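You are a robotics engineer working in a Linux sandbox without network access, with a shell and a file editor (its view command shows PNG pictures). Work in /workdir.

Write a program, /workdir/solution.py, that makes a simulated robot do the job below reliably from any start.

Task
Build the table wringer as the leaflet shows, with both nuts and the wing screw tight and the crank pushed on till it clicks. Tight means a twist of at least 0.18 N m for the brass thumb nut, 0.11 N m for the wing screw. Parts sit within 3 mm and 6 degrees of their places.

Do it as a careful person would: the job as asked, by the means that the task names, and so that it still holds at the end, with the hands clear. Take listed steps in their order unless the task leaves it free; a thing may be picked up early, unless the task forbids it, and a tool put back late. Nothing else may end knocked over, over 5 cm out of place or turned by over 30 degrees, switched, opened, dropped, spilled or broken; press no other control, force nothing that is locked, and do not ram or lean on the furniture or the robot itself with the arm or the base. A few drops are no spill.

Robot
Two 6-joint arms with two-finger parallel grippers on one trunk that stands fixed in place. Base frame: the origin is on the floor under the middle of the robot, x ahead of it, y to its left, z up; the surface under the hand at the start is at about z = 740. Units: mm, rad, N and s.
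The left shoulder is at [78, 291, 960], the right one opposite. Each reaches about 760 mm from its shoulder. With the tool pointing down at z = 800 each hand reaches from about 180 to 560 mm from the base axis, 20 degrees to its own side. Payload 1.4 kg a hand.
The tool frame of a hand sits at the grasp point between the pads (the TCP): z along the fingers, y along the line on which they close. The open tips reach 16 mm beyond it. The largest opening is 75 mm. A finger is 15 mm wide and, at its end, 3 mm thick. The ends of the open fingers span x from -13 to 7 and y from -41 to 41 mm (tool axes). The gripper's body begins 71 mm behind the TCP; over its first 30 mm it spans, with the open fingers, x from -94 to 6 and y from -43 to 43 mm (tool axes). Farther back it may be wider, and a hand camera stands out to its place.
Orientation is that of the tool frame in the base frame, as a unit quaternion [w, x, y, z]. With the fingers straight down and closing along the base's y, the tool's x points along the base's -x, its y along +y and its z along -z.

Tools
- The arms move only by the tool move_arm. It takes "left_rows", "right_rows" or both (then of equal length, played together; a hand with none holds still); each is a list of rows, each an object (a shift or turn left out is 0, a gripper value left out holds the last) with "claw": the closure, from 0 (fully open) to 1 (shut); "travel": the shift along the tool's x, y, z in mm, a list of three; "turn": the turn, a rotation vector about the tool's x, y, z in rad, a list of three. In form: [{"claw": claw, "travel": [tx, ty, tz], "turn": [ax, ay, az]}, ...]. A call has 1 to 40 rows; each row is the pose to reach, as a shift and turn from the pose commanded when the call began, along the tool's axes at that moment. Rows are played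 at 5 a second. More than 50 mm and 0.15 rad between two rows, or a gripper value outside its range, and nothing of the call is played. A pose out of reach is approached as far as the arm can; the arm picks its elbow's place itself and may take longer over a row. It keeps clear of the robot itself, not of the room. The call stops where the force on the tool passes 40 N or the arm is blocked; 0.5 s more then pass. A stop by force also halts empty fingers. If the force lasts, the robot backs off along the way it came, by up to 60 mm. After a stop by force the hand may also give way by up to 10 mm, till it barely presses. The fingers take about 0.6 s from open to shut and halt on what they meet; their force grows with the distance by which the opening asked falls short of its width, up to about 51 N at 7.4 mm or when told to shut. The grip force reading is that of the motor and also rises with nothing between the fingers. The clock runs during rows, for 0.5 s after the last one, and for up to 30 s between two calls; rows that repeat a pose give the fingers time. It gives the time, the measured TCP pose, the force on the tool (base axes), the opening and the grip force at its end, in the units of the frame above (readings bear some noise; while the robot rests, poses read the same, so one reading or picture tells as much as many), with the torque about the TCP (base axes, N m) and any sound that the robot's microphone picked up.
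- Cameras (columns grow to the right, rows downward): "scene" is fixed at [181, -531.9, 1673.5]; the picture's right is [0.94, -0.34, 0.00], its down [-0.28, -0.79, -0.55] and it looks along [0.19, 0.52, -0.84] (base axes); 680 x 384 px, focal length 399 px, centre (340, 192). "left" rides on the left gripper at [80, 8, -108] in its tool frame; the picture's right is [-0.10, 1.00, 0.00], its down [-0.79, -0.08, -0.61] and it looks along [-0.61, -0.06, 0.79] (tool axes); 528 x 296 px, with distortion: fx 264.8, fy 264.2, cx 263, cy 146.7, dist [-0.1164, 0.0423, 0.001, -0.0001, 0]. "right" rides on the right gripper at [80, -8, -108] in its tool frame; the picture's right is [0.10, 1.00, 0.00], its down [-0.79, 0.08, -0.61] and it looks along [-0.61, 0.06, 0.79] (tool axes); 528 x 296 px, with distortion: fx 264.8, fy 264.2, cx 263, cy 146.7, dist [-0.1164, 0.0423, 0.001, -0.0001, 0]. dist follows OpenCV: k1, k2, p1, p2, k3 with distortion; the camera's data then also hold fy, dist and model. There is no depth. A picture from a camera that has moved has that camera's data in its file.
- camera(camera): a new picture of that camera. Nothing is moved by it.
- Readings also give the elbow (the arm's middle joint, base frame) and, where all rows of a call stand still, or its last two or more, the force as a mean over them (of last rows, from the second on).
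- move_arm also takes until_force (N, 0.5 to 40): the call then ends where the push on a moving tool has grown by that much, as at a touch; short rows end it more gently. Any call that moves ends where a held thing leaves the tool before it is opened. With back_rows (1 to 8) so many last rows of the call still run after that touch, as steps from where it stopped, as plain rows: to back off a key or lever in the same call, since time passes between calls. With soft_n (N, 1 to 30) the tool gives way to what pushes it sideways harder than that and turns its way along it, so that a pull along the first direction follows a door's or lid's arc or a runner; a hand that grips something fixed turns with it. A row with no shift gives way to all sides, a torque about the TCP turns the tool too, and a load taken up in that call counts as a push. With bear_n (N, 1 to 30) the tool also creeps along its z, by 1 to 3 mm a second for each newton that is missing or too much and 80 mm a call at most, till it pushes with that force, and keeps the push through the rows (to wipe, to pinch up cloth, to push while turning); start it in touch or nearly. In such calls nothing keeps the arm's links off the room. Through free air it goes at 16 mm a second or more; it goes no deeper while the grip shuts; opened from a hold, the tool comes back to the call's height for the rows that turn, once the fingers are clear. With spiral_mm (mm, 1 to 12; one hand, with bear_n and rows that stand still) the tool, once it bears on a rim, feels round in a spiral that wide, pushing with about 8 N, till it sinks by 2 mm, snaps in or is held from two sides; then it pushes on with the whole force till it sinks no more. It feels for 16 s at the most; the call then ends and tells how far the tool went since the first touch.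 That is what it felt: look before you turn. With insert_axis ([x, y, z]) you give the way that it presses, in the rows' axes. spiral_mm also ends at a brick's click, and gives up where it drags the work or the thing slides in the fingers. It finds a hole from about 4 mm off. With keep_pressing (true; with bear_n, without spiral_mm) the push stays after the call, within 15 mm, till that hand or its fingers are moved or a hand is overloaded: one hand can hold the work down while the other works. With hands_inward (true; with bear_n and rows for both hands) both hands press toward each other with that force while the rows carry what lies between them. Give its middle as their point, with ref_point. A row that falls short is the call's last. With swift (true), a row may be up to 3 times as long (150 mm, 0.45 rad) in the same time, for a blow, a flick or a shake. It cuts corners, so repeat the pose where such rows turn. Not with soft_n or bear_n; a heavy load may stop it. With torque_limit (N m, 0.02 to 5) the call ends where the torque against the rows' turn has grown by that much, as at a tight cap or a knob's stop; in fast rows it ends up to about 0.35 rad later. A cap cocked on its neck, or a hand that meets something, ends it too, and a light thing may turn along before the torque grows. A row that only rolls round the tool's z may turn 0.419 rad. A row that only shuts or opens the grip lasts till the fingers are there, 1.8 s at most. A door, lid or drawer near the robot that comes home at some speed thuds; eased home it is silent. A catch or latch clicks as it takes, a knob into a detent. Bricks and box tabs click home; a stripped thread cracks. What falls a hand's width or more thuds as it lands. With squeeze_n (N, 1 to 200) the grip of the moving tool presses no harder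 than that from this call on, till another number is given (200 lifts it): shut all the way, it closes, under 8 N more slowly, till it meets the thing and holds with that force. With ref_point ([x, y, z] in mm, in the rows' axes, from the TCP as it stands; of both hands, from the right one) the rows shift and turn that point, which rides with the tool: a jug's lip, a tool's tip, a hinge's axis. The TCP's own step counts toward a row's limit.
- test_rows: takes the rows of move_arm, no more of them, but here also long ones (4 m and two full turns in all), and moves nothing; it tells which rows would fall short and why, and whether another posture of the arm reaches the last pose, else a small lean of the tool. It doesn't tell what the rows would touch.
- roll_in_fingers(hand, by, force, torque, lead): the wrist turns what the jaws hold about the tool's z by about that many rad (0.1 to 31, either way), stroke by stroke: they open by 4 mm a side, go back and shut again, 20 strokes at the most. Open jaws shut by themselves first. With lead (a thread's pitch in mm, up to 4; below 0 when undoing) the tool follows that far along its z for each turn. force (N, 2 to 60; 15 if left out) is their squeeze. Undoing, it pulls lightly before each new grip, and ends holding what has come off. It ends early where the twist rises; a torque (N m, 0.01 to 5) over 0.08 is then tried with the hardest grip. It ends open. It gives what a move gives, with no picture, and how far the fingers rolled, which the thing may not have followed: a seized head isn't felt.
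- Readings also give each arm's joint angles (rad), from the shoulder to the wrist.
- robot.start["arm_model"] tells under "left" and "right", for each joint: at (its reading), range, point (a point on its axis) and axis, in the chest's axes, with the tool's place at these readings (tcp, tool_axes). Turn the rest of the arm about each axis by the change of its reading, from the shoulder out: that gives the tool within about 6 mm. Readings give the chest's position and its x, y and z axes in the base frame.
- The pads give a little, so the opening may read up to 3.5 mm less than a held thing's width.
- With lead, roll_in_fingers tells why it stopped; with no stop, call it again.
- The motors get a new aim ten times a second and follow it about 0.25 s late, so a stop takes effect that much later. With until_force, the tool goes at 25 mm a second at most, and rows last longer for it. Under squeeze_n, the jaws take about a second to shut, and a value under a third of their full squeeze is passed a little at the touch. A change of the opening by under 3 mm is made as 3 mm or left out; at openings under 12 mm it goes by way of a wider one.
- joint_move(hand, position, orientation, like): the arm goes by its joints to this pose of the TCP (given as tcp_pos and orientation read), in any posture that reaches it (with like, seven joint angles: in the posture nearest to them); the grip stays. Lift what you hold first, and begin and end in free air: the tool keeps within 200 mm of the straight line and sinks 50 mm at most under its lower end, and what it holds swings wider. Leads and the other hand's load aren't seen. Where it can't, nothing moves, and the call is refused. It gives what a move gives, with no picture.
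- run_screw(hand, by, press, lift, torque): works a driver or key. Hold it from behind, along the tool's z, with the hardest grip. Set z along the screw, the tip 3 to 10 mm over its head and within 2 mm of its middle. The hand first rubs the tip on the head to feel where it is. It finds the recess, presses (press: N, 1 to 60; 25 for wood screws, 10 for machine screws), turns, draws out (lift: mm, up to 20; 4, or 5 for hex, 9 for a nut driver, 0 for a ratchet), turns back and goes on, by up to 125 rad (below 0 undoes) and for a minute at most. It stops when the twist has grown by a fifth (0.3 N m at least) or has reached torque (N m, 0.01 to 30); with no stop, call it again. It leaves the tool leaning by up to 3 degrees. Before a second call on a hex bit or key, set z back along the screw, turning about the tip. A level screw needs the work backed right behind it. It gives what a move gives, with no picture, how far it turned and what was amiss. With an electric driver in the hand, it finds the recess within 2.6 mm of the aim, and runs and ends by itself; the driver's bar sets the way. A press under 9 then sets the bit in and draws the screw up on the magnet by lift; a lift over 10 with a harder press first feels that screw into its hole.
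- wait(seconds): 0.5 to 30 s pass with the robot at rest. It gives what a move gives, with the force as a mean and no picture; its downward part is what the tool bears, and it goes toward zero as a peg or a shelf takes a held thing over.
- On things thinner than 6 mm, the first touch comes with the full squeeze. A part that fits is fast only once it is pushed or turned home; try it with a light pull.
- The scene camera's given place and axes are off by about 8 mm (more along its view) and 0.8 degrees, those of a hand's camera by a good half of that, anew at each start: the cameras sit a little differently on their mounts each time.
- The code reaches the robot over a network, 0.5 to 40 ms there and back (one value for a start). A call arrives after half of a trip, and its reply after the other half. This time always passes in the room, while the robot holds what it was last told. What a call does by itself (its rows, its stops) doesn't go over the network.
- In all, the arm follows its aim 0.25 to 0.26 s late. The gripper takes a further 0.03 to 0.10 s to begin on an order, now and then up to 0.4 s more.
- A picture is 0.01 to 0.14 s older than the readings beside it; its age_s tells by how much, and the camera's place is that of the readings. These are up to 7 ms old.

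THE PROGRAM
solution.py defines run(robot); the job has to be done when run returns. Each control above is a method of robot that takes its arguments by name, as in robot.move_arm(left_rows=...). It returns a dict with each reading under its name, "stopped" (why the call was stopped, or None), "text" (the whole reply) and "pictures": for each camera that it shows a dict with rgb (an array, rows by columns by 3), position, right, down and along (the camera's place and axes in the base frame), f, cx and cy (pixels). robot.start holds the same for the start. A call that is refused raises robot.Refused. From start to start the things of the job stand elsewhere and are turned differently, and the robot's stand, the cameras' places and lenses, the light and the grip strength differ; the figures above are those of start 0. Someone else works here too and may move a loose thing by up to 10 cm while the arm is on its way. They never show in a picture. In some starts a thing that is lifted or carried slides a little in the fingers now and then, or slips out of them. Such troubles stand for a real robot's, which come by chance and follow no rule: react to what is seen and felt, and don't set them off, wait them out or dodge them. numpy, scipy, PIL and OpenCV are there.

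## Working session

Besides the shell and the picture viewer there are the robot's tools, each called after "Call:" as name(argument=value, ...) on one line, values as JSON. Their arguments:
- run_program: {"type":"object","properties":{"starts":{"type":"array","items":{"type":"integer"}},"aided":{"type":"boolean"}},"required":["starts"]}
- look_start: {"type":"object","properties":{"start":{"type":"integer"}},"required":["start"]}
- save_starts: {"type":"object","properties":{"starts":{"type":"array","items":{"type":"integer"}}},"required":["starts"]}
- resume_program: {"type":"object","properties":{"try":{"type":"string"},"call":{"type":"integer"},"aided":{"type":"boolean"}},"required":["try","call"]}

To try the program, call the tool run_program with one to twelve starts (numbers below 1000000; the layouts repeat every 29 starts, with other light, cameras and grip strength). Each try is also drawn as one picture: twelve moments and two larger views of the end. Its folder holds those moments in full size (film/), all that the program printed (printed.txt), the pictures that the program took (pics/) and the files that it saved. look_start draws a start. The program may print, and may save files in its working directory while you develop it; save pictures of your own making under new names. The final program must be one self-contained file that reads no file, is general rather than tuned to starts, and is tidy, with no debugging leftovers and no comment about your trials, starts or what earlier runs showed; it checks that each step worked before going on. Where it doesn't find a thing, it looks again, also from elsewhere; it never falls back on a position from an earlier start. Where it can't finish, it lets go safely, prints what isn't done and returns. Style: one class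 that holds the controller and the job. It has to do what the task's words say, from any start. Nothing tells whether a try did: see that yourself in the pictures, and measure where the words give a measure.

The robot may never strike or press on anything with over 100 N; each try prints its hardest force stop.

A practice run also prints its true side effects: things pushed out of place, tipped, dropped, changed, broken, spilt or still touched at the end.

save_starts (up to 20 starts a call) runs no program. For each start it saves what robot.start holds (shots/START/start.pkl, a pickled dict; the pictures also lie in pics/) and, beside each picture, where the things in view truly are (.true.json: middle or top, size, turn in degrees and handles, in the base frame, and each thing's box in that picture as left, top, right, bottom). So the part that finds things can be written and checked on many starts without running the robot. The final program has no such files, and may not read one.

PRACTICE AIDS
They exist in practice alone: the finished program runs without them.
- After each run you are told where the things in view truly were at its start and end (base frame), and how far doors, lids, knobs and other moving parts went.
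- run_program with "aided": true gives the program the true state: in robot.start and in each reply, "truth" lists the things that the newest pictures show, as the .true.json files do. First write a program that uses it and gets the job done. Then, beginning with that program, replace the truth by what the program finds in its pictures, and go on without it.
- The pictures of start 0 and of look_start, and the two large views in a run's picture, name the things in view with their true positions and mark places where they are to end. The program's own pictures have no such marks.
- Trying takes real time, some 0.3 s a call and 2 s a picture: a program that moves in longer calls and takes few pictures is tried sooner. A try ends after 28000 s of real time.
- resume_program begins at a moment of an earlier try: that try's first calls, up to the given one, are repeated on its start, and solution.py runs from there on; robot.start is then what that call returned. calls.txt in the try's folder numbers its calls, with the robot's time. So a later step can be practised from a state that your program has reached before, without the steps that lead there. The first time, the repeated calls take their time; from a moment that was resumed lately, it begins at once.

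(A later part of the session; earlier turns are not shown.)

```bash
cd /workdir; cat src/fz_grips.py; cat dev/ideal.py; cat dev/allideal.sh
```

```text
# ---------------------------------------------------------------------------------------------
# How each part may be gripped, and where it belongs.

def grips(points, yaws, tilts, width, depths=(9,), leans=(0,), best=10):
    """Tool poses in a part's axes that pinch it at a depth beyond the TCP; angles in degrees."""
    k, yaw, tilt, lean, depth = grid(range(len(points)), yaws, tilts, leans, depths)
    at = np.array(points, float)[k]
    poses = (shift(at) @ spin("z", yaw * DEG) @ spin("x", lean * DEG) @ spin("y", -tilt * DEG)
             @ DOWN @ shift(0, 0, -depth))
    return Record(poses=poses, width=width, tilts=tilt, leans=lean, costs=(
        ((tilt - best) / 45) ** 2 + (at[:, 0] / 50) ** 2 + abs(lean) / 30 + (depth - depths[0]) / 4))


def joined(*sets):
    return Record(width=sets[0].width, **{key: np.concatenate([vars(one)[key] for one in sets])
                                          for key in ("poses", "tilts", "leans", "costs")})


def clear_of_crank(choice, opening, back=0):
    """Those of some tool poses at which the fingers, drawn back along x, are clear of the crank."""
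    balls = hand_balls("left", opening)
    centres = apply(shift(back, 0, 0) @ choice.poses, balls[:, :3])
    gaps = distance(SHAPES["crank"], centres.reshape(-1, 3)).reshape(len(centres), -1) - balls[:, 3]
    return Record(**{key: value[gaps.min(1) > 2] if np.ndim(value) else value
                     for key, value in vars(choice).items()})


def two_sided(choice):
    """Grips from above, and their mirror images from below."""
    mirrored = np.diag([1, 1, -1, 1]) @ choice.poses @ np.diag([1, -1, 1, 1])
    return joined(choice, Record(**{**vars(choice), "poses": mirrored}))


def pushes():
    """Tool poses in the crank's axes that put the edge of the shut fingertips on the end of its hub."""
    side, slope, roll = grid(np.arange(-120, 121, 20), np.arange(15, 76, 10), np.arange(0, 360, 30))
    turns = spin("x", side * DEG) @ spin("z", -slope * DEG) @ spin("y", -90 * DEG) @ spin("z", roll * DEG)
    tips = (1, 0, 16) - np.clip(4 * turns[:, 0, :3], -1, 1) * (5.5, 2.8, 0)
    return clear_of_crank(Record(poses=shift(21.4, 0, 0) @ turns @ shift(-tips), costs=slope / 60), 0, 4)


PUSHES = pushes()
TILTS = (-30, -20, -10, 0, 10, 20, 30, 38, 45)
ROLLER_GRIPS = grips([(x, 0, 0) for x in (-40, -20, 0, 20, 40)], (0, 180), TILTS[1:], 44, (4, 9, 12))
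GRIPS = {
    "pan": grips([(x, 48.6, 13) for x in (-43, -20, 0, 20, 43)], (0, 180), TILTS[1:], 2.7),
    "bearing": grips([(0, 0, 15)], (90,), TILTS, 25.2, best=0),
    "wooden roller": ROLLER_GRIPS,
    "top roller": ROLLER_GRIPS,
    "block": grips([(0, 0, 21)], (90,), TILTS, 24.8),
    "spring": grips([(0, 0, 19)], (0,), TILTS, 12, (6,)),
    "beam": grips([(x, 0, 12) for x in (-20, 0, 20)], (0,), TILTS, 54, (7,)),
    "collar": grips([(0, 0, 10.5)], (0,), TILTS[1:], 19, (9.5,)),
    "nut": grips([(0, 0, 13)], (0,), TILTS[1:], 26.7, (7,)),
    "screw": grips([(0, 0, 51.5)], (90,), (-90, -70, -50, -42, 0, 42, 50, 70, 90), 49, (12,), best=0),
    "board": joined(
        grips([(x, 0, 10.5) for x in (-40, -20, 0, 20, 40)], (0,), TILTS[1:], 50, (9.5,)),
        *(grips([(x, 0, 6) for x in (-15, 0, 15)], (0,), (0, 15, 30, 45), 50, (depth,), (-lean, lean))
          for lean, depth in ((25, 2), (32, -1)))),
    "guide": grips([(0, 0, 15)], (0,), TILTS, 20.2, (7,)),
    "crank": two_sided(clear_of_crank(grips([(15.4, y, 0) for y in range(21, 42, 4)], (90, -90),
                                            (-45, -38) + TILTS + (50,), 7.5, (9, 12)), 16)),
}


def tugs(points, opening, overs=(3, 6), corner=0, rolls=0):
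    """Tool poses with the fingertips as low as some points, and reaching more or less far over them.

    On a square thing with corners this far out, they bite before they reach its middle. A hand that
    is rolled lifts its camera off the table, so that it can lie flatter and reach farther."""
    k, yaw, tilt, over = grid(range(len(points)), range(0, 360, 10),
                              (-30, -20, -10, 0, 15, 30, 40, 45, 49, 52, 54, 56, 58, 60, 63), overs)
    roll = np.broadcast_to(rolls, len(points))[k]
    tilted = spin("y", -tilt * DEG) @ DOWN @ spin("z", roll * DEG)
    tips = apply(tilted, np.concatenate([finger_cuts(opening, side)[0] for side in SIGNS]))
    poses = (shift(np.array(points)[k]) @ spin("z", yaw * DEG)
             @ shift(over - apply(tilted, finger_cuts(0, 1)[0])[..., 0].max(1), 0, -tips[..., 2].min(1)) @ tilted)
    bite = over + corner * np.sin(abs(45 - yaw % 90) * DEG)
    costs = ((tilt - 10) / 45) ** 2 + 9 * np.maximum(1 - bite / 9, 0) ** 2 + abs(over - 6) / 15 + abs(roll) / 12
    return Record(poses=poses[bite >= 3], costs=costs[bite >= 3], width=opening, manner="pinch")


def pinches(heights, opening, corner=0, rolls=0):
    return [tugs([(0, 0, z) for z in heights], opening, np.arange(-9, 10, 2), corner, rolls)]


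def presses(points, opening, toll, manner="press"):
    """Fingertips on top of a flat thing, to draw it along."""
    top = tugs(points, opening, (6,))
    return [Record(poses=top.poses, costs=top.costs + toll, width=opening, manner=manner)]


def shoves(kind):
    """For each side of a flat thing, fingertips beside it to push it."""
    model, sorts = SHAPES[kind], []
    for way in np.array([(0, 1, 0), (0, -1, 0), (1, 0, 0), (-1, 0, 0)]):
        side = tugs([(0, 0, 3) - way * (model.high + mm) for mm in (12, 19, 28)], 24, (6,))
        square = abs(side.poses[:, :3, 1] @ way) < 0.4
        costs = side.costs + distance(model, apply(side.poses, (0, 0, 16))) / 15 + 2 * abs(way[0])
        sorts.append(Record(poses=side.poses[square], costs=costs[square], width=24, manner="shove", way=way))
    return sorts


# Rough holds on things as they lie, for those that are out of the reach of all proper grips.
TUGS = {
    "pan": [tugs([(x, y, 6) for s in SIGNS for x, y in ((87.5 * s, 0), (0, 48.6 * s))], 30)],
    "bearing": pinches((3, 6), 50, 18), "block": pinches((8, 13, 16, 2.5, 2.5), 46, 18, (0, 0, 0, 28, -28)),
    "nut": pinches((3, 6), 45), "collar": pinches((2.5,), 38), "guide": pinches((5, 10), 40),
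    "spring": [tugs([(x, 0, 3) for x in (-45, 0, 45)], 34)],
    "screw": [tugs([(0, 10, 2.5), (0, -8, 2.5)], 74)],
    "crank": [tugs([(10, 0, 3), (15, 30, 3), (45, 60, 3)], 48)],
    "beam": (shoves("beam") + presses([(0, 0, 23)], 38, 2, "press and pinch")
             + presses([(x, y, 23) for x in (-70, -30, 30, 70) for y in (-12, 0, 12)], 24, 10)),
    "board": shoves("board") + presses([(x, y, 19) for x in range(-40, 41, 20) for y in (-12, 0, 12)], 24, 8),
}
# What a grip costs that is only a last resort.
POOR = 10
# How far a long thing may have swung round between the fingertips.
PIVOTS = about((0, 0, 8), spin("y", np.arange(-90, 91, 30) * DEG))

# The motions that leave a part as it was.
HALF_TURNS, ANY_TURN = spin("z", np.array([0, np.pi])), spin("z", np.arange(24) * 15 * DEG)
ROLLS = spin("x", np.array([0, -9, 9, -17, 17, -24, 24, -31, 31]) * DEG)
ALIKE = {"wooden roller": ROLLS, "top roller": ROLLS, "crank": np.eye(4)[None],
         "collar": ANY_TURN, "nut": ANY_TURN, "guide": ANY_TURN}


def seat(kind, x, y, z, touches, free, drops=(0,), rest=0, bias=0, axis=(0, 0, 1)):
    """A part's place in the frame. It may catch at the heights `touches`, is clear of all at the
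    height `free`, and may be let go `drops` above its place and `bias` along x from it; a thread
    holds it up by `rest`."""
    level = np.dot((x, y, z), axis)
    return Record(kind=kind, pose=shift(x, y, z) @ spin("x", -90 * DEG * axis[0]), drops=drops,
                  touches=np.subtract(touches, level), free=free - level, rest=rest,
                  bias=np.array([bias, 0, 0]), axis=np.array(axis, float))


STEPS = [
    [seat("pan", 0, 0, 14, (176, 118, 88, 37), 234, (0, 8, 16, 25))],
    [seat("bearing", 100 * s, 0, 58, (176,), 228, (20, 30, 40, 50, 60, 70), bias=s) for s in SIGNS],
    [seat("wooden roller", 0, 0, 80, (182, 101), 234, (0, 8))],
    [seat("top roller", 0, 0, 124, (182,), 234)],
    [seat("block", 100 * s, 0, 123.5, (176, 168), 228, (12, 18, 26), bias=s) for s in SIGNS],
    [seat("spring", 0, 0, 145, (176,), 224)],
    [seat("beam", 0, 0, 176, (219,), 234)],
    [seat("collar", *stud, 192, (219,), 234) for stud in STUDS],
    [seat("nut", *stud, 204, (219,), 234, rest=8) for stud in STUDS],
    [seat("screw", 0, 0, 167, (196.1,), 211, rest=9)],
    [seat("board", 0, PIN_Y, 88, (99,), 114), seat("board", 0, -PIN_Y, 88, (118,), 133)],
    [seat("guide", PIN_X * s, -PIN_Y, 100, (118,), 133) for s in SIGNS],
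    [seat("crank", 118.5, 0, 80, (138,), 160, axis=(1, 0, 0))],
]
# Shifts along the camera's line of sight, for further tries at a part that catches.
ASIDES = (0, 0, 2.5, -2.5)
# How the parts may be turned in their seats; the crank hangs askew till it is pushed home.
WOBBLES = {"screw": spin("z", np.arange(-45, 45, 5) * DEG),
           "crank": twist(np.outer(np.arange(-8, 9, 4).repeat(3), (0, 0, 0, DEG, 0, 0))
                          + np.outer((0, 5, 9) * 5, (0, 0, 0, 0, 0, DEG)))}
# How far off their seats the parts may lie that nothing centres.
LOOSE = {"pan": 2.4, "spring": 3.0}
# Where a threaded part is pinched to be turned, the least width that it has there, the angle after
# which it looks the same to the fingers, and the twist (N m) to which it is brought.
PITCH = 1.25
THREADS = {"nut": Record(height=13, depth=7, opening=42, least=21, sector=5 * DEG, twist=0.3),
           "screw": Record(height=51.5, depth=7, opening=64, least=10, sector=90 * DEG, twist=0.25)}

# The frame is too heavy to be carried or dragged, but one end of it can be lifted and swung round.
# From these stations (x, yaw and a range of y) the arms reach all of its seats.
STATIONS = np.array([flat(x, y, yaw * DEG) for x, yaws, first, last in (
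    (350, (35, 215), -140, 10), (350, (46, 226), -140, 120), (350, (55, 235), -180, 220),
    (364, (28,), -130, 240), (378, (34, 214), -130, 10), (378, (45, 225), -180, 240),
    (378, (55, 64, 235, 244), -180, 70), (406, (35, 215), 30, 240), (406, (46, 226), -180, 10),
    (406, (57, 237), -180, 70), (436, (50, 230), -200, -150), (436, (35, 215), 130, 240))
    for yaw in yaws for y in range(first, last + 1, 25)])
CHEEKS = np.array([(100.0, 0, 0), (-100.0, 0, 0)])
CHEEK_GRIPS = (grips([(100, 17 * s, 160) for s in SIGNS], (90, -90), (0, 20, 35), 15),
               grips([(100, 0, 160)], (0, 180), (0, 20, 35), 53.2))
HEAVE = 30
FOOTPRINT, WORK_ZONE = (-124.6, 115, 69.3), (-155, 205, 100)
LANDMARKS = skin("frame", 14)[::4]
FIXTURES = ("leaflet", "cradle", "holder")


def apart(poses, others):
    """For two stacks of the frame's poses, how far its two cheeks have to go from one to the other."""
    a, b = ((apply(T, CHEEKS) @ (1, 1j, 0)).astype("c8") for T in (poses, others))
    return abs(a[:, None, 0] - b[:, 0]) + abs(a[:, None, 1] - b[:, 1])


def swinging(end, angle, shares):
    """The frame's motion while one end swings; it turns on the leading corner of the other."""
    x, y = np.where(end > 0, FOOTPRINT[0], FOOTPRINT[1]), 55 * end * np.sign(angle)
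    return about(np.stack([x, y, 0 * x], -1), spin("z", angle * shares))


def thing_at(kind, pose):
    return Record(kind=kind, model=SHAPES[kind], pose=pose, hand=None, seat=None, sits=False,
                  lost=False, unsure=False, askew=False, begun=False, snags=0)


# The things to be found, the larger ones first, and the first views of each hand.
GROUPS = [{"beam": 1, "pan": 1, "wooden roller": 1, "spring": 1}, {"top roller": 1},
          {"board": 2, "crank": 1},
          {"holder": 1, "screw": 1, "block": 2, "bearing": 2, "nut": 2, "guide": 2, "collar": 2}]
VIEWS = [(240, 480, 1020, 20, 3), (330, 480, 1060, 15, 15), (330, 400, 1025, 85, 0),
         (330, 200, 1025, 60, 0), (330, 120, 1060, -15, 15), (240, 130, 1020, -20, 3),
         (330, 330, 1025, -80, 0), (300, 520, 1020, -60, 0)]


CELLS = np.stack(grid(np.arange(170, 730, 20), np.arange(-720, 721, 20), TABLE + 8), 1)
"""the job's planning on an ideal robot"""
from off import *
RG=np.random.default_rng(int(__import__("os").environ.get("SEED",0)))
class Ideal(Wringer):
    T=0;N=0;V=True
    def say(s,*a):
        if s.V: print(f'{s.T:.0f}s cpu{time.process_time():.0f}',*a,flush=True)
    def reading(s,h): return s.order[h]
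    def width(s,h): return s.w[h]
    def play(s,h,orders,opening=None,hold=2,**o):
        orders=list(orders); v=untwist(inv(np.array([s.order[h]]+orders[:-1]))@np.array(orders))
        if not o.get('swift'): assert norm(v[:,:3]).max()<50 and norm(v[:,3:]).max()<.15,v
        m=inverse(h,np.array(orders))[1].min()
        if m<0: s.say('OUT OF REACH',m,sys._getframe(2).f_code.co_name)
        s.order[h]=orders[-1]; s.T+=.2*(len(orders)+hold)+.5; s.N+=1
        if opening is not None: s.opening[h]=opening; s.w[h]=max(opening,s.expect_w); s.T+=.5
        return True
    def look(s,h): return Record(hand=h)
    def locate(s,*a,**k): return Record(good=True,share=1,count=99)
    def check_load(s,*a,**k): return Record(good=True,share=1,count=99)
    def pick(s,th,leg):
        s.expect_w=GRIPS[th.kind].width; s.picks+=1; return super().pick(th,leg)
    def swing(s,e,a,h,g,w):
        s.expect_w=w; s.say('swing',e,round(a/DEG),h,w); s.swings+=1; super().swing(e,a,h,g,w); s.frame.pose=s.frame.pose@flat(*RG.normal(size=3)*(6,6,.035),0); s.say('  frame',s.frame.pose[:2,3].round(),round(yaw_of(s.frame.pose)/DEG))
    def plan(s,th,goal,*a,**k):
        try: L=super().plan(th,goal,*a,**k)
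        except Setback:
            a=s.rate(th,s.resting(th,th.pose)); b=s.rate(th,s.resting(th,th.pose),False)
            near=sorted((round(float(norm((o.pose-th.pose)[:2,3]))),o.kind) for o in s.things if o is not th)[:2]
            print('  FAIL',th.kind,'at',th.pose[:3,3].round(),round(yaw_of(th.pose)/DEG),'start',a.rated.min(1),'reach only',b.rated.min(1),'goal',goal.rated.min(1),near,'frame',s.frame.pose[:2,3].round(),round(yaw_of(s.frame.pose)/DEG)); raise
        g=GRIPS[th.kind]; o=''
        for l in L:
            k=norm((g.poses-l.grip).reshape(-1,16)).argmin(); o+=f' [{l.hand} {l.cost:.1f} t{g.tilts[k]} l{g.leans[k]} -> {l.end.poses[l.last][:3,3].round()}]'
        s.say('plan',th.kind,th.pose[:2,3].round(),o); return L
    def walks(s,*b):
        t=time.time(); W=super().walks(*b); s.say('walks',len(W),f'{time.time()-t:.1f}s',*[(round(w.cost,1),[(int(e),round(a/DEG)) for e,a in w.swings],[t.kind for t in w.in_way],w.pose[:2,3].round(),round(yaw_of(w.pose)/DEG)) for w in W[:1]]); return W
def ideal(pat):
    s=loadck(pat); s.__class__=Ideal; s.w=dict(s.opening); s.expect_w=0; s.picks=s.swings=0; s.reply={'stopped':None,'left_force':[0,0,0],'right_force':[0,0,0]}
    for t in s.things: t.__dict__.setdefault('sits',bool(t.seat)); t.unsure=False
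    s.bearable=POOR; s.clicked=False; s.mishaps={h:[] for h in HANDS}
    if not s.all_of('leaflet'): s.add_thing('leaflet',flat(788,-57,0))
    return s
def click_home(s,c,sp):
    if s.pushing(c,sp) is None: raise Setback('no push')
Ideal.click_home=click_home
def gauge(s,pic,th,h): return h[0]*th.seat.axis,True
Ideal.gauge=gauge
def collect(s,pics):
    for t in s.things: t.lost=False
Ideal.collect=collect
Ideal.misplaced=lambda s,p: False
def tug(s,th,hold):
    s.expect_w=20; p=th.pose; s.picks+=1
    try: Wringer.tug(s,th,hold)
    except Setback: print('  FAIL tug',th.kind,p[:2,3].round(),round(yaw_of(p)/DEG),'frame',s.frame.pose[:2,3].round(),round(yaw_of(s.frame.pose)/DEG)); raise
    print('  tug',th.kind,p[:2,3].round(),th.pose[:2,3].round(),flush=True)
Ideal.tug=tug
def tighten(s,th,sp):
    w=s.turning(th,sp); s.say('  turning',w and (w.hand,round(w.arc/DEG),round(w.merit))); th.pose=s.frame.pose@sp.pose
Ideal.tighten=tighten
def whole(pat,V=True):
    s=ideal(pat); s.V=V; s.persist(s.place_frame); s.say('placed',s.picks,s.swings); p=s.picks
    for sp in [sp for st in STEPS for sp in st]: s.install(sp)
    s.V=True; s.say(pat[:11],'done picks',p,s.picks,'swings',s.swings,'calls',s.N,s.frame.pose[:2,3].round(),round(yaw_of(s.frame.pose)/DEG))
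if __name__=='__main__':
    for p in sys.argv[2:]:
        try: whole(p,int(sys.argv[1]))
        except Setback as e: print(p,'SETBACK',e,flush=True)
#!/bin/bash
cd /workdir/dev; export OMP_NUM_THREADS=1
printf '%s\n' "$@" | xargs -P2 -I{} sh -c 'python3 ideal.py 0 {} 2>&1 | cut -c1-230 | tail -5 > ../tmp/ideal_$(echo {} | tr / _).txt'
for p in "$@"; do cat ../tmp/ideal_$(echo $p | tr / _).txt; done
```

```bash
cd /workdir; cat src/i_motion.py src/j_plan.py
```

```text
    # -- moving: an order is a pose as the motors read it, all other poses are true ones --------

    def call(self, control, **arguments):
        try:
            self.reply = getattr(self.robot, control)(**arguments)
        except self.robot.Refused as refusal:
            raise Setback(f"a move was refused: {refusal}") from None
        self.clicked |= any(sound in str(self.reply.get("heard")) for sound in ("click", "snap"))
        return self.reply

    def reading(self, hand):
        T = shift(self.reply[hand + "_tcp_pos"])
        T[:3, :3] = Rotation.from_quat(np.roll(self.reply[hand + "_orientation"], -1)).as_matrix()
        return T

    def width(self, hand):
        return self.reply[hand + "_width"]

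    def truly(self, hand, order):
        return true_tool(hand, inverse(hand, order)[0], self.errors[hand])

    def tool(self, hand):
        return self.truly(hand, self.reading(hand))

    def aim(self, hand, T, rounds=3):
        """The order that brings the tool to a pose."""
        order = T
        for _ in range(rounds):
            q = inverse(hand, order)[0]
            order = T @ inv(true_tool(hand, q, self.errors[hand])) @ forward(hand, q)
        return order

    def posture(self, hand, T):
        """The angles that a pose needs, and how far they stay from their limits, as read and truly."""
        q, margin = inverse(hand, self.aim(hand, T, 1))
        return q, np.minimum(margin, (JOINT_LIMITS - abs(q + self.errors[hand][OFFSET])).min(-1))

    def reach(self, hand, T):
        return self.posture(hand, T)[1]

    def play(self, hand, orders, opening=None, hold=2, **options):
        """Plays orders as rows; tells whether they ran to their end.

        A row that falls a little short ends a call, and the next call goes on from there."""
        orders = list(orders) + [orders[-1]] * hold
        for _ in range(24):
            steps = untwist(inv(self.order[hand]) @ np.array(orders[:40])).round(6)
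            count = int(np.argmax(np.r_[norm(steps[:, 3:]) > 2.3, True]))
            rows = [{"travel": v[:3].tolist(), "turn": v[3:].tolist()} for v in steps[:count]]
            if opening is not None:
                self.opening[hand] = opening
                rows[0]["claw"] = float(1 - opening / OPEN)
            if self.call("move_arm", **{hand + "_rows": rows}, **options)["stopped"]:
                break
            short = re.search(r"\(row (\d+):.*?short by ([\d.]+) mm and ([\d.]+) rad", self.reply["text"])
            count, mm, rad = map(float, short.groups()) if short else (count, 0, 0)
            last, orders = orders[int(count) - 1], orders[int(count):]
            miss = untwist(inv(last) @ self.reading(hand))
            shares = np.minimum((mm, rad) / (norm(miss.reshape(2, 3)) + 1e-6), 1)
            self.order[hand] = last @ twist(miss * shares.repeat(3))
            if mm > 30 or rad > 0.3 or norm(miss[:3]) > 60:
                break
            if short:
                orders = self.line(self.order[hand], [T for T in orders if not np.allclose(T, last)], 48)
            if not orders:
                return True
        self.order[hand] = self.reading(hand)
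        if "passed its limit" in str(self.reply["stopped"]):
            self.jolted.add(hand)
        if self.load[hand] and "left the tool" in str(self.reply["stopped"]):
            self.lose(hand)
        return False

    def halted(self, hand):
        self.jolted.add(hand)
        return Setback(f"the {hand} hand was stopped: {self.reply['stopped'] or 'it falls short'}")

    def lose(self, hand):
        """Notes that a thing has fallen from the fingers, or has turned over between them."""
        thing, self.load[hand] = self.load[hand], None
        self.set_fingers(hand, 0)
        if self.width(hand) > 3:
            thing.askew, self.load[hand] = True, thing
        else:
            thing.pose, thing.hand, thing.lost = self.tool(hand) @ thing.held, None, True
        raise Setback(f"the {thing.kind} slipped in the fingers")

    def line(self, start, orders, step):
        """Rows from one order through others, at most `step` apart."""
        rows = [start]
        for order, mm in zip(orders, np.broadcast_to(step, len(orders))):
            v = untwist(inv(rows[-1]) @ order)
            count = max(norm(v[:3]) / mm, norm(v[3:]) / min(0.11, mm / 120), 1)
            rows += list(between(rows[-1], order, int(np.ceil(count))))
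        return rows[1:]

    def move(self, hand, poses, step=25.0, **options):
        """Goes straight through one or more poses."""
        orders = self.aim(hand, np.reshape(poses, (-1, 4, 4)))
        return self.play(hand, self.line(self.order[hand], orders, step), **options)

    def settle(self, hand):
        """In free air the reading tells where the order truly leads."""
        reading = self.reading(hand)
        near = norm((reading - self.order[hand])[:3, 3]) < 7
        self.order[hand] = between(self.order[hand], reading, 2)[0] if near else reading

    def relax(self, hand):
        """Takes the strain out of an arm that holds something fixed."""
        self.play(hand, self.line(self.order[hand], [shift(0, 0, -1) @ self.reading(hand)], 6))

    def set_fingers(self, hand, opening, **options):
        self.play(hand, [self.order[hand]], float(np.clip(opening, 0, OPEN)), hold=1, **options)

    def look(self, hand):
        pic = picture(self.robot.camera(camera=hand)["pictures"][hand])
        pic.hand, pic.q = hand, inverse(hand, pic.given @ inv(self.given[hand]))[0]
        pic.hidden = hand_mask(pic, self.mount[hand], self.width(hand))
        return pic

    # -- clearance and paths --------------------------------------------------------------------

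    def balls(self, hand, tools, opening):
        """The centres (for each tool pose) and the radii of the balls round a hand and its arm."""
        own, frames = hand_balls(hand, round(opening)), links(hand, inverse(hand, tools)[0])
        arm = np.stack([apply(frames[link], centre) for link, centre, _ in ARM_BALLS], -2)
        return (np.concatenate([apply(tools, own[:, :3]), arm], -2),
                np.r_[own[:, 3], [radius for *_, radius in ARM_BALLS]])

    def gaps(self, points, but=()):
        """How far points (in groups) are from the things on the table."""
        gap = np.full(points.shape[:-1], FAR)
        low, high = points.min(-2), points.max(-2)
        for thing in self.things:
            if thing.hand or thing.lost or any(thing is other for other in but):
                continue
            corners = apply(thing.pose, thing.model.corners)
            a, b = corners.min(0) - FAR, corners.max(0) + FAR
            rows = np.flatnonzero(((high > a) & (low < b)).all(-1))
            i, j = np.nonzero(((points[rows] > a) & (points[rows] < b)).all(-1))
            near = rows[i], j
            gap[near] = np.minimum(gap[near], distance(thing.model, apply(inv(thing.pose), points[near])))
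        return gap

    def clearance(self, hand, tools, opening, but=(), load=None, alone=False):
        """The least gap round the hand, and what it holds, at each of a stack of poses."""
        centres, radii = self.balls(hand, tools, opening)
        if load:
            points = apply(PIVOTS @ load.held if load.askew else load.held, skin(load.kind)).reshape(-1, 3)
            centres = np.concatenate([centres, apply(tools, points)], 1)
            radii = np.r_[radii, np.zeros(len(points))]
        x, y, z = np.moveaxis(centres, -1, 0)
        body = np.min([np.maximum(np.maximum(x - 173, z - 872), abs(y) - 500), np.hypot(x - 30, y) - 70,
                       np.maximum(np.hypot(x - 60, abs(y) - 300) - 75, z - 1040)], 0)
        camera = apply(inv(links(hand, inverse(hand, tools)[0])[0]) @ tools, (87, 0, -117))
        floor = (z - np.minimum(radii, 13)).min(1) - TABLE
        gap = np.min([(self.gaps(centres, but) - radii).min(1), 3 * (body - radii).min(1),
                      2 * (norm(camera[:, :2]) - 65), floor + 5 * np.clip(floor - 1, 0, 1)], 0)
        if alone:
            return gap
        others, sizes = self.balls(OTHER[hand], self.tool(OTHER[hand]), OPEN)
        others = others[sizes > 20][None, :, None] - centres[:, None, radii > 20]
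        return np.minimum(gap, (norm(others) - 115).min((1, 2)))

    def route(self, hand, goal, wanted):
        """Rows on a clear way to a pose, or None. Two trees of paths grow till they meet.

        Away from both ends the gap has to grow to the one wanted, the faster the wider that is."""
        load = self.load[hand]
        opening = self.width(hand) if load else self.opening[hand]
        ends = np.array([self.truly(hand, self.order[hand]), goal])
        room = self.clearance(hand, ends, opening, load=load)
        q = inverse(hand, np.array([self.order[hand], self.aim(hand, goal)]))[0]
        start, end = np.clip(q, -JOINT_LIMITS, JOINT_LIMITS)

        def extend(a, b):
            q = np.linspace(a, b, int(joint_span(a, b) / 18) + 2)[1:]
            tools = true_tool(hand, q, self.errors[hand])
            gap = self.clearance(hand, tools, opening, load=load)
            away = norm(tools[:, None, :3, 3] - ends[:, :3, 3])
            clear = gap >= np.minimum((np.minimum(room, 12) - 2 + wanted / 50 * away).min(1), wanted)
            return Record(q=q[:np.argmin(np.r_[clear, False])], gap=gap, whole=clear.all())

        trees, path = ([[start]], [[end]]), [start, end] if extend(start, end).whole else None
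        for turn, target in enumerate(self.postures(hand, start, end) if path is None else ()):
            for tree in trees[::1 - 2 * (turn % 2)]:
                chain = tree[np.argmin(joint_span(np.array([c[-1] for c in tree]), target))]
                grown = extend(chain[-1], target)
                if not len(grown.q):
                    break
                target = grown.q[-1 if grown.whole else len(grown.q) * 2 // 3]
                tree.append(chain + [target])
            else:
                if grown.whole:
                    path = trees[0][-1] + trees[1][-1][-2::-1]
                    break
        if path is None:
            return None
        for _ in range(24 * (len(path) > 2)):
            i, j = sorted(self.random.choice(len(path) - 1, 2, replace=False))
            a, b = (path[k] + (path[k + 1] - path[k]) * self.random.random() for k in (i, j))
            if extend(a, b).whole:
                path = path[:i + 1] + [a, b] + path[j + 1:]
        q = np.concatenate([[start]] + [np.linspace(a, b, int(joint_span(a, b) / 12) + 2)[1:]
                                        for a, b in zip(path, path[1:])])
        return self.pace(hand, q, self.clearance(hand, true_tool(hand, q, self.errors[hand]),
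                                                 opening, load=load))

    def postures(self, hand, start, end, count=300):
        """Random joint angles above the way between two postures, the first ones near to it."""
        share = np.clip(self.random.uniform(-0.4, 1.4, (count, 1)), 0, 1)
        spread = np.minimum(0.4 + np.arange(count) / 80, 1.6)[:, None]
        noise = self.random.normal(size=(count, 6)) * spread * (40, 40, 0, 0.2, 0.2, 0.35)
        noise[:, 2] = self.random.uniform(20, 260, count)
        q = inverse(hand, shift(noise[:, :3]) @ forward(hand, start + share * (end - start))
                    @ twist(noise * (0, 0, 0, 1, 1, 1)))[0]
        q[:, 3] = np.minimum(q[:, 3], 1.45 - max(self.errors[hand][3], 0))
        return q[self.reach(hand, true_tool(hand, q, self.errors[hand])) > 0.05]

    @staticmethod
    def pace(hand, q, gap):
        """Spreads rows over a path of joint angles, the closer the less room there is."""
        tools = forward(hand, q)
        v = untwist(inv(tools[:-1]) @ tools[1:])
        step = np.clip(1.3 * np.minimum(gap[1:], gap[:-1]), 12, 44)
        rows = np.r_[0, np.cumsum(np.maximum(norm(v[:, :3]) / step, norm(v[:, 3:]) / 0.1) + 1e-6)]
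        at = np.linspace(0, rows[-1], int(rows[-1]) + 2)[1:]
        return forward(hand, np.stack([np.interp(at, rows, joint) for joint in q.T], 1))

    def travel(self, hand, goal, opening=None):
        """Goes to a pose in free air; the other hand makes room first."""
        if norm(self.reading(OTHER[hand])[:3, 3] - PARKED[OTHER[hand]][:3, 3]) > 60:
            self.go(OTHER[hand], PARKED[OTHER[hand]])
        self.go(hand, goal, opening)

    def roomy(self, hand, tool, openings):
        """The nearest pose at or above a pose where the fingers have room to change their opening."""
        stops = np.array([tool] + [self.raised(hand, tool, mm) for mm in (15, 30, 45, 65)])
        room = np.min([self.clearance(hand, stops, w) for w in np.linspace(*openings, 7)], 0)
        best = np.argmax(np.where(self.reach(hand, stops) > 0.01, np.minimum(room, 8), -FAR))
        return stops[best] if best else tool

    def go(self, hand, goal, opening=None):
        """The fingers narrow as the hand sets out, and widen as it arrives."""
        stop, narrow = goal, None if opening is None else min(opening, self.opening[hand])
        if narrow != opening:
            stop = self.roomy(hand, goal, (narrow, opening))
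        elif opening is not None:
            here = self.truly(hand, self.order[hand])
            start = self.roomy(hand, here, (self.opening[hand], opening))
            if start is not here:
                self.move(hand, start, 12, hold=0)
            self.opening[hand] = opening
        for wanted in (22, 13, 6):
            rows = self.route(hand, stop, wanted)
            if rows is not None:
                break
        else:
            raise Setback(f"the {hand} hand finds no clear way")
        if not self.play(hand, self.line(self.order[hand], rows, 48), narrow, 2 * (narrow == opening)):
            raise self.halted(hand)
        if narrow != opening:
            self.set_fingers(hand, opening)
        if stop is not goal:
            self.move(hand, goal, 12)

    # -- choosing grips, and ways to bring a part from one place to another ---------------------

    @staticmethod
    def resting(thing, pose, cost=0.0):
        """A place from which a thing is lifted, or on which it is set down."""
        poses = pose @ ALIKE.get(thing.kind, HALF_TURNS)
        return Record(pose=pose, poses=poses, ends=poses, cost=cost, costs=np.zeros(len(poses)),
                      way=np.outer((0, 15, 35, 55), (0, 0, 1)), slack=10, allowed=True, finesse=0, wary=False)

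    def headroom(self, thing, poses):
        """The least gap round a thing that is lifted straight from each of some poses."""
        lifts = shift(0, 0, np.arange(22, 100, 22))[:, None] @ poses
        return self.gaps(apply(lifts.reshape(-1, 4, 4), skin(thing.kind, 20)), [thing]).reshape(
            len(lifts), len(poses), -1).min((0, 2))

    def source(self, thing):
        """The place where a thing is now: in the frame, on the table, or there under another."""
        place = self.resting(thing, thing.pose)
        if thing.seat:
            rise = np.linspace(0, thing.seat.free - self.height(thing), 6)
< truncated lines 287-288 >
...     elif self.headroom(thing, thing.pose[None])[0] < 1:
            length, heading = grid(np.arange(20, 141, 20), np.arange(12) * 30 * DEG)
            asides = np.c_[length * np.cos(heading), length * np.sin(heading), 0 * length + 6]
            way = apply(shift(asides[:, None] * np.linspace(0.2, 1, 5)[:, None]).reshape(-1, 4, 4)
                        @ thing.pose, skin(thing.kind, 20))
            room = self.gaps(way, [thing]).reshape(len(asides), -1).min(1)
            best = np.argmax(np.minimum(room, 3) + np.minimum(
                self.headroom(thing, shift(asides) @ thing.pose), 12) / 2 - length / 100)
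            place.way = np.r_[np.outer((0, 0.3), asides[best]), asides[best] + place.way]
        elif min(norm((thing.pose[:3, 3] - shoulder(hand))[:2]) for hand in HANDS) > 560:
            place.way = place.way[:3]
        return place

    def seating(self, spot, wary=False):
        """The place of a part in the frame; a wary hand also seeks a good view of the frame."""
        pose, axis = self.frame.pose @ spot.pose, self.frame.pose[:3, :3] @ spot.axis
        swings = np.arange(-90, 91, 10) * DEG
        turns = {"screw": ANY_TURN, "crank": spin("x", swings)}.get(
            spot.kind, ALIKE.get(spot.kind, HALF_TURNS))
        k, drop = grid(range(len(turns)), spot.drops)
        ends = pose @ turns[k]
        way = np.outer(np.linspace(0, spot.free, int(spot.free / 18) + 2), axis)
        allowed = abs(GRIPS["screw"].tilts) <= 50 if spot.kind == "screw" else True
        return Record(pose=pose, poses=shift(np.outer(drop, axis)) @ ends, ends=ends, cost=0.0,
                      costs=4 * swings[k] ** 2 if spot.kind == "crank" else drop / 45, way=way,
                      slack=6, allowed=allowed, finesse=5, wary=wary and spot.kind != "crank")

    @staticmethod
    def backed(tools, mm):
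        """Tool poses drawn back upward, as far as that is square to the fingers' closing."""
        across = tools[..., :3, 1]
        return shift(mm * unit((0, 0, 1) - across * across[..., 2:])) @ tools

    def raised(self, hand, tool, mm):
        """A tool pose drawn back upward; where the arm can't keep its attitude, it leans outward."""
        tool = self.backed(tool, mm)
        tips = apply(tool, (0, 0, 16))
        axis = np.cross(unit((tips - shoulder(hand)) * (1, 1, 0)), (0, 0, 1))
        leaning = about(tips, twist(np.outer(np.arange(0, 36, 5) * DEG, np.r_[0, 0, 0, axis]))) @ tool
        return leaning[np.argmax(np.minimum(self.reach(hand, leaning), 0.05))]

    def poor_view(self, hand, tools):
        """A cost for tool poses from which the camera sees little of the frame, or sees it flatly."""
        x, y, z = np.moveaxis(apply(inv(tools @ self.mount[hand]) @ self.frame.pose, LANDMARKS), -1, 0)
        seen = (abs(x) < z) & (abs(y) < 0.55 * z) & (y < np.maximum(abs(x) - 0.15 * z, 0))
        tilt = -np.arcsin(tools[..., 2, 0]) / DEG
        return 2.5 * np.maximum(1 - seen.mean(-1) / 0.35, 0) + 2.5 * (np.maximum(tilt - 5, 0) / 25) ** 2

    def shunned(self, hand, tools):
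        """A cost for tool poses like those at which something has gone wrong before."""
        cost = np.zeros(tools.shape[:-2])
        for tool in self.mishaps[hand]:
            miss = tools - tool
            cost += 3 * np.maximum(1 - norm(miss[..., :3, 3]) / 60 - norm(norm(miss[..., :3, :3])) / 1.2, 0)
        return cost

    def rate(self, thing, place, exact=True):
        """Finds what each grip costs at a place, for each hand, and in which of its poses."""
        grip, kept = GRIPS[thing.kind], (thing.pose, thing.hand)
        thing.pose, thing.hand = place.pose, None
        drop = norm(place.poses[:, :3, 3] - place.ends[:, :3, 3])[:, None]
        share = np.maximum(1 - drop / np.maximum(norm(place.way), 1e-6), 0)
        tools = (shift(share[..., None] * place.way) @ place.poses[:, None])[:, None] @ grip.poses[:, None]
        costs = []
        for hand in HANDS:
            ends = np.stack([tools[:, :, 0], tools[:, :, -1], self.backed(tools[:, :, 0], 35)])
            q, margin = self.posture(hand, ends)
            margin, bend = margin.min(0), q[..., 2].min(0) - FOREARM_BEND
            cost = np.where((margin > 0.01) & place.allowed, place.costs[:, None] + grip.costs / 2
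                            + 2 * np.maximum(1 - margin / 0.2, 0) ** 2 + POOR * (margin < 0.04)
                            + place.finesse * np.maximum(1 - bend / 0.95, 0) ** 1.5
                            + self.shunned(hand, tools[:, :, 0]), np.inf)
            if place.wary:
                cost[cost < np.inf] += self.poor_view(hand, tools[cost < np.inf, -2])
            if exact:
                self.add_clearance(hand, thing, tools, cost, grip.width + place.slack)
            else:
                low = apply(tools[:, :, 0], hand_balls(hand, round(grip.width))[::3, :3])[..., 2].min(-1)
                cost[low < TABLE + 2] = np.inf
            costs.append(cost)
        thing.pose, thing.hand = kept
        place.rated, place.best, place.exact = np.min(costs, 1), np.argmin(costs, 1), exact
        return place

    def add_clearance(self, hand, thing, tools, cost, opening):
        """Adds a cost for lack of room, wherever that may decide between the poses of a grip."""
        done = np.zeros(cost.shape, bool)
        while True:
            best = cost.argmin(0), np.arange(cost.shape[1])
            todo = ~done[best] & np.isfinite(cost[best])
            if not todo.any():
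                return
            pick = best[0][todo], best[1][todo]
            paths = np.concatenate([tools[pick], *(self.backed(tools[pick][:, :1], mm)
                                                   for mm in (15, 35))], 1)
            gap = self.clearance(hand, paths[:, 0], opening, [thing], alone=True)
            gap[self.clearance(hand, paths[:, 0], opening, alone=True) < 1] = -FAR
            clear = gap > -0.5
            if clear.any():
                rest = self.clearance(hand, paths[clear, 1:].reshape(-1, 4, 4), opening, [thing], alone=True)
                gap[clear] = np.minimum(gap[clear], rest.reshape(clear.sum(), -1).min(1))
            cost[pick] += np.where(gap > -0.5, 3 * np.maximum(1 - gap / 7, 0) ** 2 + POOR * (gap < 1.5), np.inf)
            done[pick] = True

    def pick_cost(self, thing):
        return self.rate(thing, self.source(thing)).rated.min()

    def holds_of(self, thing, sort, hand):
        """The better rough holds of one sort that a hand has, each as its cost, the hand and its pose."""
        tools, found = thing.pose @ inv(LYING.get(thing.kind, np.eye(4))) @ sort.poses, []
        margin = self.reach(hand, np.stack([tools, self.backed(tools, 35)])).min(0)
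        costs = sort.costs + 3 * np.maximum(1 - margin / 0.12, 0) ** 2 + self.shunned(hand, tools)
        order = np.argsort(np.where(margin > 0.01, costs, np.inf))[:(margin > 0.01).sum()]
        for chunk in np.array_split(order, len(order) // 150 + 1):
            if len(chunk) and len(found) < 80:
                gaps = np.min([self.clearance(hand, self.backed(tools[chunk], mm), sort.width, alone=True)
                               for mm in (0, 15, 35)], 0)
                found += [(costs[k] + 3 * max(1 - gap / 7, 0) ** 2, hand, tools[k])
                          for k, gap in zip(chunk, gaps) if gap > 1]
        return found

    def tug_ways(self, thing, sort, hand, tool, lift):
        """The better shifts along the table that a roughly held thing has room for."""
        length, heading = grid(np.arange(30, 241, 30), np.arange(24) * 15 * DEG)
        ways = np.c_[length * np.cos(heading), length * np.sin(heading), 0 * length]
        steps = shift(ways[:, None] * np.r_[1:9, 8][:, None] / 8 + np.outer(np.arange(9) < 8, (0, 0, lift)))
        points = apply(thing.pose, skin(thing.kind, 16))
        room = self.gaps(apply(steps, points).reshape(-1, len(points), 3), [thing]).min(1).reshape(-1, 9)
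        now, away = self.gaps(points[None], [thing]).min(), norm(steps[..., :3, 3])
        good = (room > np.minimum(now - 2 + away / 10, 18)).all(1) & (room[:, -1] > 15)
        good &= apply_planes(self.table, apply(steps[:, -1], points)).max(1) < -10
        good &= self.reach(hand, steps @ tool).min(1) > 0.01
        if sort.manner == "shove":
            good &= (ways @ thing.pose[:3, :3] @ sort.way > 0.92 * length) & (length < 130)
        spans = norm(apply(steps[:, -1] @ thing.pose, thing.model.middle)[:, :2] - shoulder(hand)[:2])
        wish = np.maximum(abs(spans - 370) - 90, 0) / 25 + length / 150 - np.minimum(room[:, -1], 45) / 30
        wish += self.shunned(hand, steps[:, -1] @ tool) + lift / 18
        order, found = np.argsort(np.where(good, wish, np.inf))[:good.sum()], []
        for k in order:
            if len(found) < 12:
                gap = self.clearance(hand, steps[k] @ tool, sort.width, [thing], alone=True)
                if (gap > np.minimum(away[k] / 10, 6)).all():
                    found.append(Record(cost=wish[k], way=ways[k], up=np.array([0, 0, lift]),
                                        sort=sort, hand=hand, tool=tool))
        return found

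    def tug_choices(self, thing):
        """The ways in which a thing can be moved by the best rough hold of each sort."""
        for sort in () if thing.seat else TUGS.get(thing.kind, ()):
            holds, tried = [hold for hand in HANDS for hold in self.holds_of(thing, sort, hand)], []
            for cost, hand, tool in sorted(holds, key=lambda hold: hold[0]):
                if len(tried) < 5 and all(norm((tool - other)[:3, :3].ravel()) > 0.3 for other in tried):
                    tried.append(tool)
                    ways = [way for lift in ((0,) if thing.model.radius > 70 else (7, 55))
                            for way in self.tug_ways(thing, sort, hand, tool, lift)]
                    for way in ways:
                        way.cost += cost / 3
                        yield way
                    if ways:
                        break

    def handy(self, thing):
        """Whether a hand can get hold of a thing in some way."""
        return np.isfinite(self.pick_cost(thing)) or any(self.tug_choices(thing))

    def cost_there(self, thing, way):
        """What picking a thing up would cost once it has been shifted."""
        kept, thing.pose = thing.pose, shift(way) @ thing.pose
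        cost, thing.pose = self.pick_cost(thing), kept
        return cost

    def free_spots(self, thing, keep_clear=(), room=22, spacing=30):
        """Poses on the table where a thing has room, with the room that it has there."""
        folds = FOLDS.get(thing.kind, 2)
        turns = np.arange(0, 2 * np.pi / folds - 0.01, spacing * DEG) if folds else [0]
        x, y, yaw = grid(np.arange(190, 640, spacing), np.arange(-600, 601, spacing), turns)
        lying = FLIPPED_CRANK if thing.pose[2, 2] < -0.9 else LYING.get(thing.kind, np.eye(4))
        poses = flat(x, y, yaw) @ shift(-apply(lying, thing.model.middle) * (1, 1, 0)) @ lying
        points = apply(lying, skin(thing.kind, 20)) * (1, 1, 0) + (0, 0, 8)
        points = apply(poses @ inv(lying), np.unique(points.round(), axis=0))
        gap = np.minimum(self.gaps(points, [thing]), 10 - apply_planes(self.table, points)).min(1)
        for frames, zone in keep_clear:
            for frame in frames:
                gap = np.minimum(gap, outside(apply(inv(frame), points), zone).min(1) - 5)
        good = gap > room
        if good.any():
            good[good] = self.headroom(thing, poses[good]) > min(room, 15)
        return poses[good], gap[good]

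    def perches(self, thing):
        """Places on top of the screw's holder, where a finger can get under a board's edge."""
        poses = self.all_of("holder")[0].pose @ spin("z", np.arange(4) * 90 * DEG) @ shift(0, 12, 37.5)
        gaps = self.gaps(apply(poses, thing.model.points[::8]), [thing] + self.all_of("holder"))
        return [self.resting(thing, pose, 0.5) for pose in poses[gaps.min(1) > 10]]

    def stopovers(self, thing, room=22, spacing=30):
        """Places on which a thing may be set down to be gripped anew."""
        poses, gap = self.free_spots(thing, (), room, spacing)
        xy = apply(poses, thing.model.middle)[:, :2]
        spans = np.array([norm(xy - shoulder(hand)[:2]) for hand in HANDS])
        places, taken, toll = [], np.zeros(len(poses), bool), 0.5 if self.movable(thing) else POOR / 2
        for wish in (spans.max(0), abs(spans[0] - 330), spans.max(0), abs(spans[1] - 330)) * 3:
            if not taken.all():
                k = np.argmin(np.where(taken, np.inf, wish - 2 * np.minimum(gap, 45)))
                here = (norm(xy - xy[k]) < 1) & ~taken
                places += [self.resting(thing, pose, toll + max(22 - size, 0) / 4)
                           for pose, size in zip(poses[here], gap[here])]
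                taken |= norm(xy - xy[k]) < 50
        return places + (self.perches(thing) if thing.kind == "board" else [])

    def chain(self, thing, places):
        """The cheapest way from the first of some places to the second: its cost and its legs."""
        while True:
            rated = np.array([place.rated.ravel() + place.cost for place in places])
            legs = rated[:, None] + rated + 2
            costs, before = dijkstra(legs.min(-1), indices=0, return_predecessors=True)
            if before[1] < 0:
                return np.inf, []
            chain = [1]
            while chain[0]:
                chain.insert(0, before[chain[0]])
            if all(places[k].exact for k in chain):
                break
            for k in chain:
                if not places[k].exact:
                    self.rate(thing, places[k])
        found = []
        for a, b in zip(chain, chain[1:]):
            side, k = np.unravel_index(legs[a, b].argmin(), places[a].rated.shape)
            found.append(Record(hand=HANDS[side], grip=GRIPS[thing.kind].poses[k], cost=legs[a, b].min(),
                                start=places[a], first=places[a].best[side, k],
                                end=places[b], last=places[b].best[side, k]))
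        return costs[1], found

    def plan(self, thing, goal, direct=False):
        """The legs (hand, grip, from, to) that bring a thing to a place at the least cost."""
        places = [self.rate(thing, self.source(thing)), self.rate(thing, goal)]
        if not np.isfinite(goal.rated).any():
            raise Setback(f"the place of the {thing.kind} is out of reach")
        cost, legs = self.chain(thing, places)
        for enough, room, spacing in () if direct else ((4.6 + goal.wary, 22, 30), (2 * POOR, 9, 15)):
            if cost > enough:
                places += [self.rate(thing, place, False) for place in self.stopovers(thing, room, spacing)]
                cost, legs = self.chain(thing, places)
        if not legs:
            raise Setback(f"no grips lead the {thing.kind} to its place")
        return legs
```

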